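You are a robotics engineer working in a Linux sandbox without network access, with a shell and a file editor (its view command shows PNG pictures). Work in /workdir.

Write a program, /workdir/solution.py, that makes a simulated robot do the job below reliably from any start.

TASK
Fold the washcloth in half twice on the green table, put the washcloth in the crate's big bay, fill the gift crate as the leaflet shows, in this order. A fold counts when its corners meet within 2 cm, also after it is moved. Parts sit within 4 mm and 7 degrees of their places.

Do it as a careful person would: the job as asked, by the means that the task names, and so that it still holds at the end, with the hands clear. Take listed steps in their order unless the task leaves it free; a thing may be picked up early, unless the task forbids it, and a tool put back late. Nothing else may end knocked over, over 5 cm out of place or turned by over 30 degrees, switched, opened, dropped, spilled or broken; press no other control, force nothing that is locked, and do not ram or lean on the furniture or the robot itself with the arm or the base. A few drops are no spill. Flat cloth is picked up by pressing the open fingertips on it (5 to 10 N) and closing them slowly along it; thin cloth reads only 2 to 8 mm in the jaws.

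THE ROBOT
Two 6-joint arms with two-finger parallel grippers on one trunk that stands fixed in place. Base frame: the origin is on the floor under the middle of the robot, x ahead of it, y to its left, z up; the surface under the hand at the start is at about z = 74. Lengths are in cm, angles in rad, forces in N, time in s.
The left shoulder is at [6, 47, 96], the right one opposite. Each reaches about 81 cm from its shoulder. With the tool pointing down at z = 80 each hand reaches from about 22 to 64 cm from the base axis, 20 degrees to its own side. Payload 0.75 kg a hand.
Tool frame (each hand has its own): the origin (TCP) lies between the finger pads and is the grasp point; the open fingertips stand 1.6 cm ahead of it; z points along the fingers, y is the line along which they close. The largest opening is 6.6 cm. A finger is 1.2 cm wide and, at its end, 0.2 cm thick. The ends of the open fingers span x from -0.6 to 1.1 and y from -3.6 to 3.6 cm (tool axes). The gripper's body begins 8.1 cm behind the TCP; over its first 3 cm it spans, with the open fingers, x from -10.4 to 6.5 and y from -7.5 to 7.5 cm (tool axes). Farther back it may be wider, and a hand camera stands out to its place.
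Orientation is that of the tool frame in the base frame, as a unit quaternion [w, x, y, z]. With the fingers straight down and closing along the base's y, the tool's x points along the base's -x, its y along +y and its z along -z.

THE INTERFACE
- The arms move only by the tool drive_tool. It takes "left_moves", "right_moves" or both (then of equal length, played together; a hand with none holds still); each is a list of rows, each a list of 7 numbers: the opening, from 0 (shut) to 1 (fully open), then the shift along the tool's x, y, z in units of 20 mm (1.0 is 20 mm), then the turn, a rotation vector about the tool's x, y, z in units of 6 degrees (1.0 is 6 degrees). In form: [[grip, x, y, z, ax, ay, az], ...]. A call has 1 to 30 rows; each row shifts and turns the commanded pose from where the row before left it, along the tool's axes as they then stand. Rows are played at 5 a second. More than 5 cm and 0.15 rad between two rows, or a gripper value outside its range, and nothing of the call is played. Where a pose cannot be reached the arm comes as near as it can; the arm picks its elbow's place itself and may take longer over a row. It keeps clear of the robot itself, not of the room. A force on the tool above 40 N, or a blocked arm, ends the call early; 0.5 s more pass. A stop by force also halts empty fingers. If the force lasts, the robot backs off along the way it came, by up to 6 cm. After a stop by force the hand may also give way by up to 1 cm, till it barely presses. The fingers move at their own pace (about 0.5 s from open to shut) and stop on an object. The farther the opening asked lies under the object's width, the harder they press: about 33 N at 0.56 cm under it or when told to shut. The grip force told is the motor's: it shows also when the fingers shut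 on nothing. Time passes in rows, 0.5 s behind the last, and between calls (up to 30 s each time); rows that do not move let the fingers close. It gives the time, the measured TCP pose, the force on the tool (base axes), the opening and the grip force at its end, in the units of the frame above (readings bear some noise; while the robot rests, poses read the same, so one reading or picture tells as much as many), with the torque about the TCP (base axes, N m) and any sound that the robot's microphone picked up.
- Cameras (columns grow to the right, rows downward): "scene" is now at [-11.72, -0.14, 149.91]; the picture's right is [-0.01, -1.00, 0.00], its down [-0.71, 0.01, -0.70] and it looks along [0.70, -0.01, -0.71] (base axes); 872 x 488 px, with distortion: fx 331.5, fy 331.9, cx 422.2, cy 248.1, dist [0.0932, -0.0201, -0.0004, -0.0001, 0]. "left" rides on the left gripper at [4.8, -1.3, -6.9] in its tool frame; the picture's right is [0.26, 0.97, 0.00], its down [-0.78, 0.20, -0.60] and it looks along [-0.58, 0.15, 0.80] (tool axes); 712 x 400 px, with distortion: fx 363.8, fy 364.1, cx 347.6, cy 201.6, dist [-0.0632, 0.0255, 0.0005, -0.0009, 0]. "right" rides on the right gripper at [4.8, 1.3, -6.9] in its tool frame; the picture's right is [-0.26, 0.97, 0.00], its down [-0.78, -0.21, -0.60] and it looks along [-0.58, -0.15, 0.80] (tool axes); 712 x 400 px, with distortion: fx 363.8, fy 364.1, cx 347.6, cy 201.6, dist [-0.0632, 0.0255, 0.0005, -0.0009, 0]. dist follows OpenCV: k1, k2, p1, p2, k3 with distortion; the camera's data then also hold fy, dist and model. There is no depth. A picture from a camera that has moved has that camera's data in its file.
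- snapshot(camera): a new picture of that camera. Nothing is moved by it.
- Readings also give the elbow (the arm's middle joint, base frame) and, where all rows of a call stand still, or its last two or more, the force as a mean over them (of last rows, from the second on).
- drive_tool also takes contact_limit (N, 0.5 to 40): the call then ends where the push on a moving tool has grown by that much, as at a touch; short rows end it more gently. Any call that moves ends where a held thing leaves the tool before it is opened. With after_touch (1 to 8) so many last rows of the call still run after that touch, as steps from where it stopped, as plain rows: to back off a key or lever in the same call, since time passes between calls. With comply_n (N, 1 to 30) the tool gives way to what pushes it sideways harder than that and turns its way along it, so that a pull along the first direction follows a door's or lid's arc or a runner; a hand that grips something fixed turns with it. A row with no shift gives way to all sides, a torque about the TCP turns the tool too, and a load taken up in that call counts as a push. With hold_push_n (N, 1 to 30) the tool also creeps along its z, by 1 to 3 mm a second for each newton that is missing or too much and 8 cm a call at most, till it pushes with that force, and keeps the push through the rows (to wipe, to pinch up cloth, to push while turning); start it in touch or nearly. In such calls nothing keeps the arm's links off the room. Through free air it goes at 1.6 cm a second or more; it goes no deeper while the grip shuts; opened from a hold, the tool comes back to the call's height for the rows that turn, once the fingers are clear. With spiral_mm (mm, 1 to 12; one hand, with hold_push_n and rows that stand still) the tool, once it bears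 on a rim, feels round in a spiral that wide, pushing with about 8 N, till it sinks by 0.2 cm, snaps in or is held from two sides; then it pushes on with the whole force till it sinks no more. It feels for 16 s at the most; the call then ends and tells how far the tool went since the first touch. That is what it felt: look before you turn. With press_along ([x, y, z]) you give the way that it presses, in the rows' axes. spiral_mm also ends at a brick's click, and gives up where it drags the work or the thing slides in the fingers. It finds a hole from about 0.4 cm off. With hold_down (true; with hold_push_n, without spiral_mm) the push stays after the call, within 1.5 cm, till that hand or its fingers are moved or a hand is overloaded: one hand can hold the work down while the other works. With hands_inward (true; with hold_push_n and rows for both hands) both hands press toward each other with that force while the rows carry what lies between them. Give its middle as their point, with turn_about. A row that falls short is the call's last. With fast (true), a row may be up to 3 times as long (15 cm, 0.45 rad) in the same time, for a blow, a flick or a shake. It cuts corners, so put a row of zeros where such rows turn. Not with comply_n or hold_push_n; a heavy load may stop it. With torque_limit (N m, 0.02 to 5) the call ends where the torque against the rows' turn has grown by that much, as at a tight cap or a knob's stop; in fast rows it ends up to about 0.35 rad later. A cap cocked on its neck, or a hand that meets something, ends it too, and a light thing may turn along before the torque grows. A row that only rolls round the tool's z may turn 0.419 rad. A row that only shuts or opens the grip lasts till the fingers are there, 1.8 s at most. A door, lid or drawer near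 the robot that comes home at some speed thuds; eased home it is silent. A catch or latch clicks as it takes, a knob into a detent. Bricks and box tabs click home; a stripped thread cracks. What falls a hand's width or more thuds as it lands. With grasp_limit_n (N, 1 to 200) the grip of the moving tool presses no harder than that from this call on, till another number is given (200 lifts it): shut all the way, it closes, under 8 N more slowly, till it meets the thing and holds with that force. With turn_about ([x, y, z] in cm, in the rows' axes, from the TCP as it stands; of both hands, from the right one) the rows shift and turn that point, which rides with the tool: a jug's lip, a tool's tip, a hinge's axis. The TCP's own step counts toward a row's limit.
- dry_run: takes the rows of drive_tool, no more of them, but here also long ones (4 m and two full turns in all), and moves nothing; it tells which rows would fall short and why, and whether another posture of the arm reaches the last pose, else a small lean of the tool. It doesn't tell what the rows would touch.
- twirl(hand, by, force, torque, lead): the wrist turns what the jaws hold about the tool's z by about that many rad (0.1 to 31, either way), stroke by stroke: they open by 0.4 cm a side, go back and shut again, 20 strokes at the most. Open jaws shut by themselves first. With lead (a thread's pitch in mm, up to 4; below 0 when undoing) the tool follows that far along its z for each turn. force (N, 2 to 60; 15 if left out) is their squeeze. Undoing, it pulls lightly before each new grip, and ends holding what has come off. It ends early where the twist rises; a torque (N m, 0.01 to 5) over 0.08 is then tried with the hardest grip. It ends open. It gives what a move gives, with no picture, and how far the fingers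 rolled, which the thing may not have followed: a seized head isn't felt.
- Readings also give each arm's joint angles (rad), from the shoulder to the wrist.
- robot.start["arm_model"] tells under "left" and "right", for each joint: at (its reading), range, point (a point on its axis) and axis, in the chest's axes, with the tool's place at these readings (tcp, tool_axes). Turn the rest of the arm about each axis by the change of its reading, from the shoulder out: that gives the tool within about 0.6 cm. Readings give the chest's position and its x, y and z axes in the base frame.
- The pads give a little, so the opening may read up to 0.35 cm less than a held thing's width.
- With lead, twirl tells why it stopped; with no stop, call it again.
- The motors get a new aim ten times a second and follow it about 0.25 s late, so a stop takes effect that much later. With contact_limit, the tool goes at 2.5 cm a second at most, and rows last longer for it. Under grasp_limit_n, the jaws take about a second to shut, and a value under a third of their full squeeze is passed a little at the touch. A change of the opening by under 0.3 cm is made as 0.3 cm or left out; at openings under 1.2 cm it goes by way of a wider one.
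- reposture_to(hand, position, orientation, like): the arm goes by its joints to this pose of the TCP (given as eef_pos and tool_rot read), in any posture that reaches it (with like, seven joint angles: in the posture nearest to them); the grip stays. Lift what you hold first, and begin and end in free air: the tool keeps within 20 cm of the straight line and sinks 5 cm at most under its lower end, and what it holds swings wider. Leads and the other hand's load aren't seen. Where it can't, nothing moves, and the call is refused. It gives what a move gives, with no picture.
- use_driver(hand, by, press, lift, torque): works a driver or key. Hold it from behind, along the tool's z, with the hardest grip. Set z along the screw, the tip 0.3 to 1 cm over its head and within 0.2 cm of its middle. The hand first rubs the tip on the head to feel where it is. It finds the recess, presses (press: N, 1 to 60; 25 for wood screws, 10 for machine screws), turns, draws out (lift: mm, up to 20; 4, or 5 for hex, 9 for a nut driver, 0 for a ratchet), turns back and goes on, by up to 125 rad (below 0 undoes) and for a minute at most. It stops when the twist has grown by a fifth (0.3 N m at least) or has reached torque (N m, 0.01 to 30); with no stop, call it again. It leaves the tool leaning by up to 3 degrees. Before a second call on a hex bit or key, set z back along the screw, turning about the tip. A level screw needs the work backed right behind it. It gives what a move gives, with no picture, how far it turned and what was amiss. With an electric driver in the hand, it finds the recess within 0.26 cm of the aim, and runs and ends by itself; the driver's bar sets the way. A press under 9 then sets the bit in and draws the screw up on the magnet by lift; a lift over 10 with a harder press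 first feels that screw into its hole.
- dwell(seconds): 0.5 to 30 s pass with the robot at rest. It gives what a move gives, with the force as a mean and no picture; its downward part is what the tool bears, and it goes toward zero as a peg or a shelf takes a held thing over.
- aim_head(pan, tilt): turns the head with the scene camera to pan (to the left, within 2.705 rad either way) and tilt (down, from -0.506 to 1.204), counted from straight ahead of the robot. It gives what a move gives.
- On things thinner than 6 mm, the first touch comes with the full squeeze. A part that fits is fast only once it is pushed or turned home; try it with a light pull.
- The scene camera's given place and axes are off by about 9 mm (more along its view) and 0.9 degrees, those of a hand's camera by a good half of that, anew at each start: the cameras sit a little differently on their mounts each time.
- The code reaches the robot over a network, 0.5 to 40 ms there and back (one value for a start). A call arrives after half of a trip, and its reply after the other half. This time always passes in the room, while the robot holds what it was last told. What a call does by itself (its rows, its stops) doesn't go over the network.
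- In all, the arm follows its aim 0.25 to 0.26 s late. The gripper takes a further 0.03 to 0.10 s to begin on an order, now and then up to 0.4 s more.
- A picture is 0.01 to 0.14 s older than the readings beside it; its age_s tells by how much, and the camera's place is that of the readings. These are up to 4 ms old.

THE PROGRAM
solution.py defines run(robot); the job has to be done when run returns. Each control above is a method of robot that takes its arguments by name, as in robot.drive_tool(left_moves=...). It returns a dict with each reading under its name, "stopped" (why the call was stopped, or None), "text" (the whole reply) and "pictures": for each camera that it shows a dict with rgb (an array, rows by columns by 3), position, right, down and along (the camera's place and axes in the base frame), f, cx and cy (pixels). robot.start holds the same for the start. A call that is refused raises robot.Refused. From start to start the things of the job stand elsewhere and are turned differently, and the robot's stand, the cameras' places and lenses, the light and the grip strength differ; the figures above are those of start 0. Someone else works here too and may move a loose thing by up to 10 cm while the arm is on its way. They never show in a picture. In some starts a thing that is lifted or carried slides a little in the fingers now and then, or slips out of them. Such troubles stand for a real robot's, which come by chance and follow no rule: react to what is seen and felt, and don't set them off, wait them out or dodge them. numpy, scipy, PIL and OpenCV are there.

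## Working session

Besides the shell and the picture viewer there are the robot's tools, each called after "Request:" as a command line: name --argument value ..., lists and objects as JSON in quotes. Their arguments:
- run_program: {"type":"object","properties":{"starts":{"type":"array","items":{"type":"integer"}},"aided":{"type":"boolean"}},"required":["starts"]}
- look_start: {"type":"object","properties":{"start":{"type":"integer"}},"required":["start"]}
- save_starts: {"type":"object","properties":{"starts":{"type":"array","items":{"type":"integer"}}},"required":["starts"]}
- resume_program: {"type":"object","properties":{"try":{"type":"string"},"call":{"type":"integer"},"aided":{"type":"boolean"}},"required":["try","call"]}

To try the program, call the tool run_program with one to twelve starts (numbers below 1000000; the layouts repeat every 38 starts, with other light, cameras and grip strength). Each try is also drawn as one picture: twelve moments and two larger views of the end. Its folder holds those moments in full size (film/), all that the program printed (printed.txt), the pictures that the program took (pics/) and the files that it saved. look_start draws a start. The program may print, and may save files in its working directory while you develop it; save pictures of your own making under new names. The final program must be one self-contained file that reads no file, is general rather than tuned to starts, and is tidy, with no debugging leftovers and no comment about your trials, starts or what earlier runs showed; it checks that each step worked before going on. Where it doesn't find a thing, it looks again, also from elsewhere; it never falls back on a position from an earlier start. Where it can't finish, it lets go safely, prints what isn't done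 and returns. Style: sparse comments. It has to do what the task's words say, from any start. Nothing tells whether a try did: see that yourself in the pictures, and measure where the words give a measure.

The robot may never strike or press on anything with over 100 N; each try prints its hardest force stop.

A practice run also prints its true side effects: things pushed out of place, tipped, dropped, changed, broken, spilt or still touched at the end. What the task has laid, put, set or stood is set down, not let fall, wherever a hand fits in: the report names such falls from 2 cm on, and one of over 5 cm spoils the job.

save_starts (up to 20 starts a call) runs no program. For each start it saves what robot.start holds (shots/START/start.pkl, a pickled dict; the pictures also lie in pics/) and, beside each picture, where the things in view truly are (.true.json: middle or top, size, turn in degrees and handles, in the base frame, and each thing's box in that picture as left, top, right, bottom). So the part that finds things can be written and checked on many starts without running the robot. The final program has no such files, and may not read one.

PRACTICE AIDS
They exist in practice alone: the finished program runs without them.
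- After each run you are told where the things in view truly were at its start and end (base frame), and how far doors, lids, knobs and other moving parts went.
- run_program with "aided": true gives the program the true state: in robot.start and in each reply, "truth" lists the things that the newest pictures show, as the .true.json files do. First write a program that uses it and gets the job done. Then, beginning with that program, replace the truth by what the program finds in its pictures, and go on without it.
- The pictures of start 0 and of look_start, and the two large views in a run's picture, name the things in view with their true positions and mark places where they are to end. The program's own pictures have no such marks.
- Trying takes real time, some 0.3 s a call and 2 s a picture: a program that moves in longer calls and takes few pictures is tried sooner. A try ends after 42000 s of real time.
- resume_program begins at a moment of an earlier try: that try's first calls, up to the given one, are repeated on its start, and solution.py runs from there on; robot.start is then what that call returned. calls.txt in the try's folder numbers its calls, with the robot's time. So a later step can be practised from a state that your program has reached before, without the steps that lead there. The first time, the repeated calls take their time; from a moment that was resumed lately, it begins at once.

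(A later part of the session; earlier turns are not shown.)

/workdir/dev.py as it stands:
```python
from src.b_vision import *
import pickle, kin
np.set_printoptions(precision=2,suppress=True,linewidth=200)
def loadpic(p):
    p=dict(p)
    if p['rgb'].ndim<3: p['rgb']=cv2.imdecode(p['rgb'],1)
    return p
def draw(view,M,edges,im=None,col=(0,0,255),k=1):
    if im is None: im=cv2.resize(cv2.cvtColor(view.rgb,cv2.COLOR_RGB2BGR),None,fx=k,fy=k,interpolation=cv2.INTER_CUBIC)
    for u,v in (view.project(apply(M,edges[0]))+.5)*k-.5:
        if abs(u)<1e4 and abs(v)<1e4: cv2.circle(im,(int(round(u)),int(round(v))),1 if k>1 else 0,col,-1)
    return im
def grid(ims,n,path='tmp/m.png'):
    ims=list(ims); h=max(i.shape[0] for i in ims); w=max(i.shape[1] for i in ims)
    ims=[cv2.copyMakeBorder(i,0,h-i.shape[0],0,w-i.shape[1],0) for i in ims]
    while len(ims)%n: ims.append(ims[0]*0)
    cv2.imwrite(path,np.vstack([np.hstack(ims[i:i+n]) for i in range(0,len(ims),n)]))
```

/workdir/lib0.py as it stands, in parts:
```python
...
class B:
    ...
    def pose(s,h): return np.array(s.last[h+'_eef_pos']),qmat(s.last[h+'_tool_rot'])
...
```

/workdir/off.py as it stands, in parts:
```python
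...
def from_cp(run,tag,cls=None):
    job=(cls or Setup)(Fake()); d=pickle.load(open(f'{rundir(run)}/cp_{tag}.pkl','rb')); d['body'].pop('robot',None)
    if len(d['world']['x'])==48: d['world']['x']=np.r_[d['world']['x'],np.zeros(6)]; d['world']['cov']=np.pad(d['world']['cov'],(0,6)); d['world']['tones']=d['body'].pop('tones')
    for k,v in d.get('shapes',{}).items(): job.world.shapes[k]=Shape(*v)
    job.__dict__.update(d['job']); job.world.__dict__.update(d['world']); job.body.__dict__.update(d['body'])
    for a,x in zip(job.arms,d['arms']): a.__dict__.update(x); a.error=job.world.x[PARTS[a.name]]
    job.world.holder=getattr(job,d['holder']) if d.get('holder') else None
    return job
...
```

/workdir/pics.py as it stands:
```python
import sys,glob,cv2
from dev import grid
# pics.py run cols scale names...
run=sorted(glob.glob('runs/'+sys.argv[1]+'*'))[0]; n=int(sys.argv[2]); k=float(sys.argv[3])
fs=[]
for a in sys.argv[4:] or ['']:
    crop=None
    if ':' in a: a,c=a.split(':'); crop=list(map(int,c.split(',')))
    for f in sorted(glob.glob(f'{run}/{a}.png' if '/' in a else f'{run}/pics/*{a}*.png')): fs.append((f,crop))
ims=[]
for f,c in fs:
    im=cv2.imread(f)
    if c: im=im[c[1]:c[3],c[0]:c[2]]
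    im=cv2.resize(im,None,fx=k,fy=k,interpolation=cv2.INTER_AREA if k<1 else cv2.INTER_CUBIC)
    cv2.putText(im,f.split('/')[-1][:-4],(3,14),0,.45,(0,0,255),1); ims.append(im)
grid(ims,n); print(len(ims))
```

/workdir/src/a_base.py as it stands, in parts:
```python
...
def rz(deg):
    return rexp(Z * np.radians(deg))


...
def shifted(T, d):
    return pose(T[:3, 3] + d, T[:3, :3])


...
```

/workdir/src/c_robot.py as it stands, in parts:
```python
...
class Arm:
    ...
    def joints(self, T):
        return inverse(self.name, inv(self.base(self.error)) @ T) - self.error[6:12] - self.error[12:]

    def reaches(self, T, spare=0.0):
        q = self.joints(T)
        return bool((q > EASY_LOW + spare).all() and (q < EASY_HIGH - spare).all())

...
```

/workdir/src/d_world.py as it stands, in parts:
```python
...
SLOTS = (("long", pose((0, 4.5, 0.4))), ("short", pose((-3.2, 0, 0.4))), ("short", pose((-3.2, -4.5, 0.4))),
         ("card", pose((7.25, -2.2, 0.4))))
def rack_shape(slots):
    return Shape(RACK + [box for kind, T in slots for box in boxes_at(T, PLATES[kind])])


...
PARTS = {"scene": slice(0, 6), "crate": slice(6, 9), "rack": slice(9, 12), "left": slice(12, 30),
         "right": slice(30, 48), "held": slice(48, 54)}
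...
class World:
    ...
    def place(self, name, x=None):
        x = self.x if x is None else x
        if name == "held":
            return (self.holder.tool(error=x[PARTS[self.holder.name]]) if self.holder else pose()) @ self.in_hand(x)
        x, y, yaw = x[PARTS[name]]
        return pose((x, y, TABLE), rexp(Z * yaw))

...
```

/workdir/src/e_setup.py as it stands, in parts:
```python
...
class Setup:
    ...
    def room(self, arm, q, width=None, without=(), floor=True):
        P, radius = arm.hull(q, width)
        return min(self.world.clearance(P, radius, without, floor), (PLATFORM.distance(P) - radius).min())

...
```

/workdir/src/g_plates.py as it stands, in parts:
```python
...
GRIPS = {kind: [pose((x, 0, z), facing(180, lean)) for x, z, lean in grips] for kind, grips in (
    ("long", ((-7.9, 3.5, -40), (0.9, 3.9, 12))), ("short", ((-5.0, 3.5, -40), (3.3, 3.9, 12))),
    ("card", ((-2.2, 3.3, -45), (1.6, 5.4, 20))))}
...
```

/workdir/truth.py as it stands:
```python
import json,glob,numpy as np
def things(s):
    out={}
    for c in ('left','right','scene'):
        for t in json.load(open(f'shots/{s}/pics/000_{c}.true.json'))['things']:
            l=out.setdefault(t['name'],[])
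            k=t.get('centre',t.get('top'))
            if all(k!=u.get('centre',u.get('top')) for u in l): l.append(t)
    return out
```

```bash
cd /workdir && python3 pics.py 050_start54 2 0.9 133_left 164_left 168_left 339_left; cat > t32.py <<'EOF'
from off import *
for tag,index in (('s3',2),('s10',3)):
    job=from_cp('050_start54',tag,Job); w=job.world; arm=job.left; kind,slot=SLOTS[index]
    w.shapes['rack']=rack_shape(SLOTS[index+1:]); print(tag,w.x[PARTS['rack']],np.sqrt(np.diag(w.cov)[PARTS['rack']]))
    for yaw in (0,180):
        T=w.place('rack')@slot@pose(R=rz(yaw))@GRIPS[kind][0]
        for U in (T,T@pose(-6*Z),shifted(T,3*Z)): print(yaw,U[:3,3],arm.joints(U),arm.reaches(U,0.02),round(job.room(arm,arm.joints(U),2.4,(),False),2))
EOF
python3 t32.py; sed -n 140,152p runs/050_start54/calls.txt | tr '\n' ';'
```

```text
4
s3 [40.54 32.54 -0.89] [0.24 0.12 0.  ]
0 [31.88 36.06 77.9 ] [0.08 0.29 2.74 2.15 0.58 0.08] True 1.02
0 [29.44 39.05 82.5 ] [-0.11 -0.02  2.83  1.63  0.53  0.49] False 0.42
0 [31.88 36.06 80.9 ] [0.08 0.12 2.75 1.94 0.5  0.34] True 1.41
180 [38.19 28.3  77.9 ] [ 0.64  0.82  1.44 -0.24  1.52 -0.24] True 0.6
180 [40.62 25.31 82.5 ] [ 0.66  0.84  1.21 -0.23  1.73 -0.26] True 1.25
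180 [38.19 28.3  80.9 ] [ 0.64  0.76  1.44 -0.24  1.58 -0.25] True 1.35
s10 [40.57 32.58 -0.89] [0.21 0.1  0.  ]
0 [42.06 27.27 77.7 ] [0.34 0.46 2.35 2.25 0.49 0.29] True 0.89
0 [39.38 30.56 81.94] [0.25 0.25 2.49 2.02 0.47 0.46] True 3.0
0 [42.06 27.27 80.7 ] [0.34 0.35 2.37 2.1  0.42 0.46] True 3.0
180 [44.84 23.87 77.7 ] [ 0.64  1.2   0.71 -0.27  1.95 -0.31] False 0.89
180 [47.52 20.58 81.94] [ 0.66  1.38  0.19 -0.31  2.28 -0.38] False 3.0
180 [44.84 23.87 80.7 ] [ 0.64  1.14  0.73 -0.28  2.   -0.32] False 3.0
140 219.6 s drive_tool;141 219.6 s snapshot;142 222.5 s drive_tool;143 222.5 s snapshot;144 224.9 s drive_tool;145 225.7 s drive_tool;146 226.4 s drive_tool;147 227.7 s drive_tool;148 229.3 s drive_tool;149 236.1 s drive_tool;150 236.1 s snapshot;151 236.3 s snapshot;152 238.6 s drive_tool;
```

View /workdir/tmp/m.png

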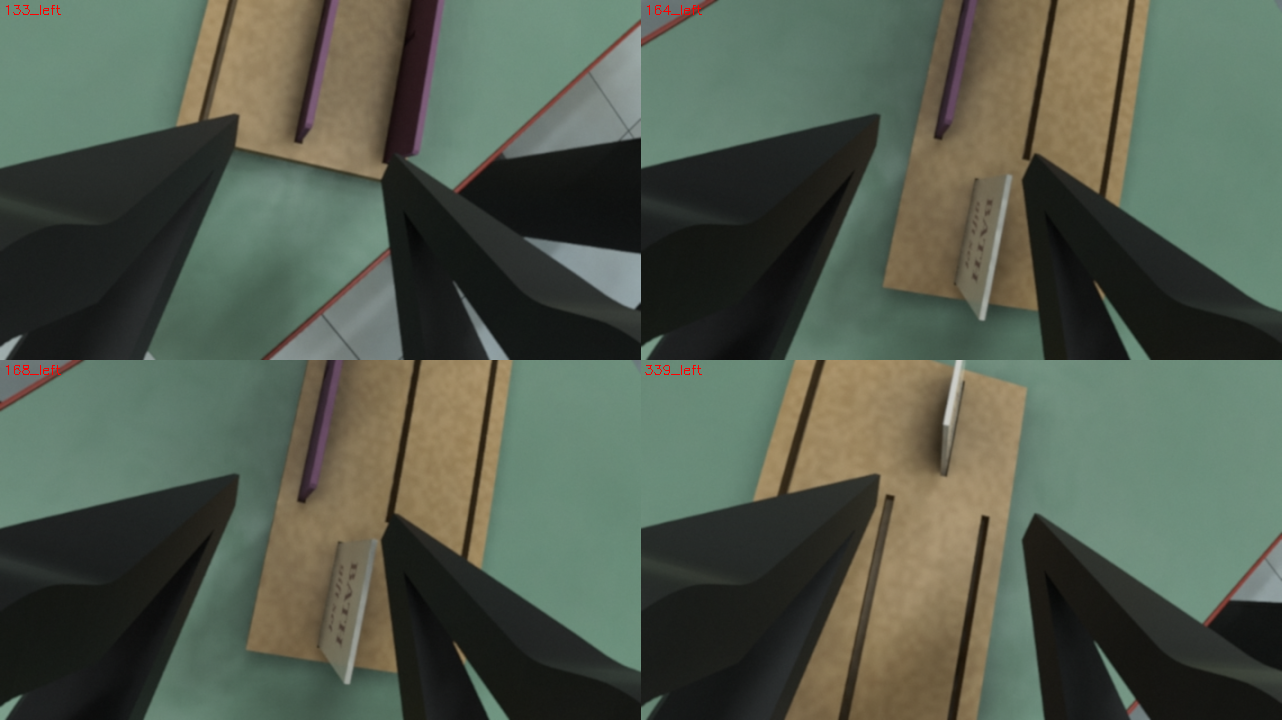

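```bash
cd /workdir && ls && wc -l src/*.py && cat build.sh && cat src/a_base.py src/c_robot.py
```

```text
__pycache__
build.sh
build0.sh
cl.py
cl2.py
dev.py
ed.py
full.py
kin.py
kit.py
lg.sh
lib0.py
m1.py
m10.py
m11.py
m12.py
m13.py
m14.py
m15.py
m16.py
m17.py
m18.py
m19.py
m2.py
m20.py
m21.py
m22.py
m23.py
m24.py
m25.py
m26.py
m27.py
m28.py
m29.py
m3.py
m4.py
m5.py
m6.py
m7.py
m8.py
m9.py
m_cal.py
m_fr.py
off.py
pics
pics.py
rect.py
res.sh
runs
sheet.py
shots
solution.py
spy.py
src
start0
t1.py
t10.py
t11.py
t12.py
t13.py
t14.py
t15.py
t16.py
t17.py
t18.py
t19.py
t2.py
t20.py
t21.py
t22.py
t23.py
t24.py
t25.py
t26.py
t27.py
t28.py
t29.py
t3.py
t30.py
t31.py
t32.py
t33.py
t34.py
t4.py
t5.py
t6.py
t7.py
t8.py
t9.py
tmp
truth.py
   70 src/a_base.py
  321 src/b_vision.py
  290 src/c_robot.py
  309 src/d_world.py
  181 src/e_setup.py
  280 src/f_cloth.py
  173 src/g_plates.py
  258 src/h_jars.py
   38 src/i_job.py
 1920 total
#!/bin/bash
# build.sh [extra files...]: concatenates src/*.py (and dev mains) into solution.py
python3 - "$@" <<'PY'
import sys,glob,re
parts=[]
for f in sorted(glob.glob('src/[a-z]_*.py'))+sys.argv[1:]:
    t=''.join(l for l in open(f) if not l.startswith('from src.'))
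    parts.append(t.strip('\n'))
open('solution.py','w').write('\n\n\n'.join(parts)+'\n')
PY
python3 -m py_compile solution.py && wc -l solution.py
from itertools import product

import numpy as np
import cv2
from scipy.spatial import cKDTree
from scipy.spatial.transform import Rotation

TABLE = 74.0
DOWN = np.diag([-1.0, 1.0, -1.0])
SIDE = {"left": 1.0, "right": -1.0}
X, Y, Z = np.eye(3)


def vec(*v):
    return np.array(v, float)


def unit(v):
    return v / (np.linalg.norm(v, axis=-1, keepdims=True) + 1e-12)


def rexp(v):
    return cv2.Rodrigues(np.asarray(v, float))[0]


def rlog(R):
    return Rotation.from_matrix(R).as_rotvec()


def rx(deg):
    return rexp(X * np.radians(deg))


def ry(deg):
    return rexp(Y * np.radians(deg))


def rz(deg):
    return rexp(Z * np.radians(deg))


def pose(p=(0, 0, 0), R=np.eye(3)):
    T = np.eye(4)
    T[:3, :3], T[:3, 3] = R, p
    return T


def inv(T):
    return pose(-T[:3, :3].T @ T[:3, 3], T[:3, :3].T)


def apply(T, P):
    return np.asarray(P, float) @ T[:3, :3].T + T[:3, 3]


def twist(v):
    return pose(v[:3], rexp(v[3:]))


def untwist(T):
    return np.r_[T[:3, 3], rlog(T[:3, :3])]


def shifted(T, d):
    return pose(T[:3, 3] + d, T[:3, :3])


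def blend(A, B, t):
    R = A[:3, :3] @ rexp(t * rlog(A[:3, :3].T @ B[:3, :3]))
    return pose(A[:3, 3] + t * (B[:3, 3] - A[:3, 3]), R)
from src.b_vision import *


# Arms

LOW = vec(-3.054, -1.815, 0.035, -3.054, -1.833, -3.054)
HIGH = vec(3.054, 1.222, 3.107, 3.054, 2.199, 3.054)
EASY_LOW = vec(-1.7, -1.3, 0.5, -2.6, 0.3, -2.93)
EASY_HIGH = vec(1.7, 1.15, 2.8, 2.6, 2.12, 2.93)
UPPER, FORE, HAND = vec(5.955, 0, 30), 30.0, 19.97
OPEN = 6.6
FINGER_LINES = (((0.877, 0.244, 1.45), (1.62, 1.802, -2.2)), ((0.3, -0.016, 1.516), (-0.3, -0.013, 1.494)),
                ((-0.139, -0.005, 1.45), (-1.956, 0.496, -3.6)))
FINGER_HULLS = (
    [(0.85, -0.02, 1.55), (0.85, 0.25, 1.55), (-0.2, -0.02, 1.55), (-0.2, 0.25, 1.55), (1.7, 1.95, -2.5),
     (1.9, 0.45, -3.6), (1.9, 2.3, -3.6), (-2.6, 0.6, -5.4), (-2.6, 2.3, -5.4)],
    [(x, y, z) for y in (0.45, 2.55) for x, z in ((1.9, -3.6), (2.6, -4.35), (2.9, -5.2), (2.7, -6.2), (-2.6, -6.2))])


def prism(outline, half, step=1.2):
    """Points round an outline in x and z, drawn out to either side in y."""
    corners = np.array(outline, float)
    rim = np.vstack([np.linspace(a, b, int(np.linalg.norm(b - a) / step) + 1, endpoint=False)
                     for a, b in zip(corners, np.roll(corners, -1, 0))])
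    return np.array([(x, y, z) for x, z in rim for y in np.linspace(-half, half, int(2 * half / step) + 2)])


FINGER = np.array([(x, y, z) for z in np.linspace(1.6, -8, 17)
                   for x in np.linspace(np.interp(-z, (-1.6, 3.6, 5), (-0.4, -2.4, -2.8)),
                                        np.interp(-z, (-1.6, 2.4, 3.6), (0.9, 1.9, 2.9)), 4)
                   for y in (np.interp(-z, (0, 3.6), (0, 0.4)), np.interp(-z, (-1.6, 3.6), (0.27, 2.5)))])
PALM = (prism([(-2.7, -8.1), (2.8, -8.1), (2.8, -10.7), (-2.7, -10.7)], 7.5),
        prism([(2.8, -8.3), (4.3, -7.6), (5.3, -6.8), (6.6, -8.2), (5.5, -9.4), (2.8, -9.2)], 2.2),
        prism([(-3.2, -11), (-6.2, -11.4), (-10.4, -9.7), (-11.4, -12), (-7.3, -14), (-3.2, -14)], 2.3))


class Trouble(Exception):
    pass


class Slip(Trouble):
    pass


def shoulder(name):
    return vec(6, 47 * SIDE[name], 96)


def links(name, q):
    s = -SIDE[name]
    T = pose(shoulder(name), rexp(Z * s * q[0]))
    out = [T]
    for p, turn in ((0 * Z, Y * q[1]), (UPPER, Y * q[2]), (FORE * Z, Z * s * q[3]), (0 * Z, Y * q[4]),
                    (HAND * Z, Z * s * q[5])):
        T = T @ pose(p, rexp(turn))
        out.append(T)
    return out


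def forward(name, q):
    return links(name, q)[-1]


def inverse(name, T):
    s = -SIDE[name]
    w = T[:3, 3] - HAND * T[:3, 2] - shoulder(name)
    upper, bend = np.linalg.norm(UPPER), np.arctan2(UPPER[0], UPPER[2])
    c = (w @ w - upper ** 2 - FORE ** 2) / (2 * upper * FORE)
    elbow = np.arccos(np.clip(c, -1, 1))
    lean = np.arctan2(np.hypot(w[0], w[1]), w[2]) - np.arctan2(FORE * np.sin(elbow), upper + FORE * np.cos(elbow))
    pan = np.arctan2(w[1], w[0])
    W = (rexp(Z * pan) @ rexp(Y * (lean + elbow))).T @ T[:3, :3]
    return vec(s * pan, lean - bend, elbow + bend, s * np.arctan2(W[1, 2], W[0, 2]),
               np.arccos(np.clip(W[2, 2], -1, 1)), s * np.arctan2(W[2, 1], -W[2, 0]))


def slopes(f, n, h=1e-4):
    """Twist of the pose f(x), in its own frame, for each part of x near 0."""
    back = inv(f(np.zeros(n)))
    return np.array([untwist(back @ f(h * e)) for e in np.eye(n)]).T / h


class Arm:
    """An arm whose poses are true ones: the readings' errors, once estimated, are taken out."""

    def __init__(self, name):
        self.name, self.side = name, SIDE[name]
        self.error = np.zeros(18)
        along, right = unit(vec(-0.577, 0.153 * self.side, 0.802)), unit(vec(0.256 * self.side, 0.967, 0))
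        down = unit(np.cross(along, right))
        self.mount = pose((4.76, -1.26 * self.side, -7.0), np.c_[np.cross(down, along), down, along])
        self.way, self.trim = np.zeros(6), np.zeros(6)
        self.opening = OPEN
        self.travel, self.load = np.zeros(6), np.zeros((0, 3))
        self.q = self.aim = self.command = self.width = self.force = None
        self.lost = True

    def read(self, reply):
        q = np.delete(np.array(reply[self.name + "_joint angles"], float), 2)
        T = forward(self.name, q)
        J = T[:3, :3] @ slopes(lambda d: forward(self.name, q + d), 6)[:3]
        self.q = q + J.T @ np.linalg.solve(J @ J.T + 100 * np.eye(3), reply[self.name + "_eef_pos"] - T[:3, 3])
        self.width = reply[self.name + "_grip_width"]
        self.force = np.array(reply[self.name + "_wrist_force"], float)

    def base(self, error):
        return pose(shoulder(self.name)) @ twist(error[:6]) @ pose(-shoulder(self.name))

    def tool(self, q=None, error=None):
        error = self.error if error is None else error
        return self.base(error) @ forward(self.name, (self.q if q is None else q) + error[6:12] + error[12:])

    def camera(self):
        return self.tool() @ self.mount

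    def target(self):
        return self.tool(self.aim)

    def joints(self, T):
        return inverse(self.name, inv(self.base(self.error)) @ T) - self.error[6:12] - self.error[12:]

    def reaches(self, T, spare=0.0):
        q = self.joints(T)
        return bool((q > EASY_LOW + spare).all() and (q < EASY_HIGH - spare).all())

    def stretch(self, q):
        return np.linalg.norm((links(self.name, q)[3][:3, 3] - shoulder(self.name))[:2])

    def order(self, q):
        """The pose to command so that the joints, with their sag and friction, come to q."""
        reach = self.stretch(q)
        sag = vec(0, -0.45 * reach, -5.5, 0, -3, 0)
        friction = vec(1.6, 0.8 + 0.23 * reach, 5.3, 2.6, 3.5, 2.0)
        self.way = np.where(np.abs(q - self.aim) > 7e-4, np.sign(q - self.aim), self.way)
        self.travel += np.abs(q - self.aim)
        self.aim = q
        return forward(self.name, np.clip(q + (sag + friction * self.way) / 1000 + self.trim, LOW + 0.02, HIGH - 0.02))

    def line(self, *poses, start=None, step=3.0, turn=0.1):
        """Joint angles, a row apart, along straight lines through the poses."""
        start = self.aim if start is None else start
        path, A = [], self.tool(start)
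        for B in poses:
            d = untwist(inv(A) @ B)
            n = int(max(np.linalg.norm(d[:3]) / step, np.linalg.norm(d[3:]) / turn)) + 1
            path += [self.joints(blend(A, B, (i + 1) / n)) for i in range(n)]
            A = B
        steps = np.abs(np.diff([start, *path], axis=0))
        if steps.max() > 0.6 or np.min(path, 0)[2] < 0.25 or (np.abs(np.array(path)[:, [3, 5]]) > 3.03).any():
            raise Trouble(f"the {self.name} arm cannot follow a path")
        return path

    def swing(self, goal, start=None, step=3.0, turn=0.1):
        """Joint angles, a row apart, as the joints turn evenly to those of goal."""
        start = self.aim if start is None else start
        T = [self.tool(start + (goal - start) * t) for t in np.linspace(0, 1, 7)]
        d = np.array([untwist(inv(a) @ b) for a, b in zip(T, T[1:])])
        n = int(6 * max(np.linalg.norm(d[:, :3], axis=1).max() / step, np.linalg.norm(d[:, 3:], axis=1).max() / turn))
        return [start + (goal - start) * t for t in np.linspace(0, 1, n + 2)[1:]]

    def eased(self, path):
        """Far out, the shoulder stalls unless it rises slowly."""
        rows = []
        for a, b in zip([self.aim, *path], path):
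            n = int(max(0, a[1] - b[1]) / np.interp(self.stretch(a), (48, 53, 56), (0.15, 0.04, 0.018))) + 1
            rows += list(np.linspace(a, b, n + 1)[1:])
        return rows

    def finger_points(self, points, width=None):
        half = Y * (self.width if width is None else width) / 2
        return [(np.array(points, float) + half) * (1, s, 1) for s in (-1, 1)]

    def hull(self, q, width=None):
        """Points of the hand and forearm, each with a radius, in the base frame."""
        frames = [self.base(self.error) @ T for T in links(self.name, q + self.error[6:12] + self.error[12:])]
        P = apply(frames[5], np.vstack([*self.finger_points(FINGER, self.opening if width is None else width),
                                        *PALM, self.load]))
        wrist = frames[3][:3, 3]
        spine = np.vstack([np.linspace(apply(frames[5], -13 * Z), wrist, 3), np.linspace(wrist, frames[2][:3, 3], 9)])
        return np.vstack([P, spine]), np.r_[np.zeros(len(P)), 3.5, 4.0, np.full(len(spine) - 2, 4.5)]

    def mask_fingers(self, view):
        for hull in FINGER_HULLS:
            for P in self.finger_points(hull):
                C = apply(inv(self.mount), P)
                C[:, 2] = np.maximum(C[:, 2], 0.3)
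                view.cover((C[:, None] + np.linspace(0, 1, 9)[:, None, None, None] * (C[None] - C[:, None])).reshape(-1, 3))

    def mask_arm(self, view, camera):
        """Leaves this arm out of another camera's picture."""
        frames = [inv(camera) @ self.base(self.error) @ T for T in links(self.name, self.q + self.error[6:12])]
        for P in (*self.finger_points(FINGER), *PALM):
            view.cover(apply(frames[5], P))
        joints = [apply(frames[5], -12 * Z), *(frames[i][:3, 3] for i in (3, 2, 1))]
        ball = 4.5 * unit(np.array(list(product((-1, 0, 1), repeat=3)), float))
        for a, b in zip(joints, joints[1:]):
            view.cover((np.linspace(a, b, 6)[:, None] + ball).reshape(-1, 3))

    def fit_mount(self, view):
        """Finds how the camera sits on the hand from the outline of the open fingers."""
        view.free[:] = True
        P, D, step = [], [], []
        for (a, b), n, sign in zip(np.array(FINGER_LINES), (30, 8, 30), (-1, 1, 1)):
            for s, p in zip((-1, 1), self.finger_points(a + np.linspace(0.03, 1, n)[:, None] * (b - a))):
                P.append(p)
                D.append(np.tile(unit(b - a) * (1, s, 1), (n, 1)))
                step.append(np.full((n, 3), 60.0 * s * sign))
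        edges = np.vstack(P), np.vstack(D), np.vstack(step), np.ones(sum(map(len, P)))
        J = slopes(lambda d: inv(self.mount @ twist(d)), 6)
        cov = J @ np.diag(vec(0.4, 0.4, 0.65, 0.006, 0.006, 0.006) ** 2) @ J.T
        nominal = inv(self.mount)
        fits = [fit_edges(view, M, edges, cov) for M in search_edges(view, nominal, edges, cov)]
        M, _, share = max(fits, key=lambda fit: fit[2])
        if share > 0.7:
            self.mount = inv(fit_edges(view, M, edges, cov, (2, 1.5, 1), nominal)[0])
        return share > 0.7


class Body:
    """Moves both arms."""

    def __init__(self, robot):
        self.robot = robot
        self.left, self.right = self.arms = Arm("left"), Arm("right")
        for arm in self.arms:
            arm.read(robot.start)
            arm.aim, arm.command = arm.q, forward(arm.name, arm.q)

    def note(self, *words):
        pass

    def call(self, control, **arguments):
        reply = getattr(self.robot, control)(**arguments)
        for arm in self.arms:
            arm.read(reply)
        return reply

    def anchor(self, arm):
        """Rows are relative; a move by the joints tells again where the commanded pose lies."""
        arm.aim, arm.trim = arm.q, np.zeros(6)
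        T = arm.order(arm.q)
        x, y, z, w = Rotation.from_matrix(T[:3, :3]).as_quat().tolist()
        try:
            self.call("reposture_to", hand=arm.name, position=T[:3, 3].tolist(), orientation=[w, x, y, z])
        except self.robot.Refused:
            return
        arm.command, arm.lost = T, False

    def play(self, paths, openings=None, **options):
        """Plays joint paths of one or both arms together. Gives why it stopped early, or None."""
        count = max(map(len, paths.values()))
        for first in range(0, count, 30):
            moves = {}
            for arm, path in paths.items():
                rows = moves[arm.name + "_moves"] = []
                for i in range(first, min(first + 30, count)):
                    if openings and arm in openings:
                        arm.opening = openings[arm][min(i, len(openings[arm]) - 1)]
                    T = arm.order(path[min(i, len(path) - 1)])
                    d = untwist(inv(arm.command) @ T)
                    d /= max(1, np.linalg.norm(d[:3]) / 4.9, np.linalg.norm(d[3:]) / 0.148)
                    arm.command = arm.command @ twist(d)
                    rows.append(np.r_[np.clip(arm.opening / OPEN, 0, 1), d[:3] / 2, d[3:] / np.radians(6)].tolist())
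            stopped = self.call("drive_tool", **moves, **options)["stopped"]
            for arm in paths:
                if stopped or np.abs(arm.q - arm.aim).max() > 0.15:
                    arm.aim, arm.command, arm.lost = arm.q, forward(arm.name, arm.q), True
                    stopped = stopped or "fell short"
            if stopped:
                return stopped
        return None

    def go(self, arm, *poses, step=3.0, turn=0.1):
        return self.play({arm: arm.line(*poses, step=step, turn=turn)})

    def settle(self, goals, within=0.1, tries=4):
        """In free air, trims the commands until the tools rest at their goals."""
        for _ in range(tries):
            paths = {}
            for arm, T in goals.items():
                miss = untwist(inv(arm.tool()) @ T)
                if np.linalg.norm(miss[:3]) + 8 * np.linalg.norm(miss[3:]) > within:
                    arm.trim = np.clip(arm.trim + np.clip(arm.aim - arm.q, -0.02, 0.02), -0.04, 0.04)
                    arm.aim = arm.q
                    paths[arm] = arm.line(T)
            if not paths or self.play(paths):
                return

    def grip(self, arm, opening, rows=2, **options):
        return self.play({arm: [arm.aim] * rows}, {arm: [opening]}, **options)
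```

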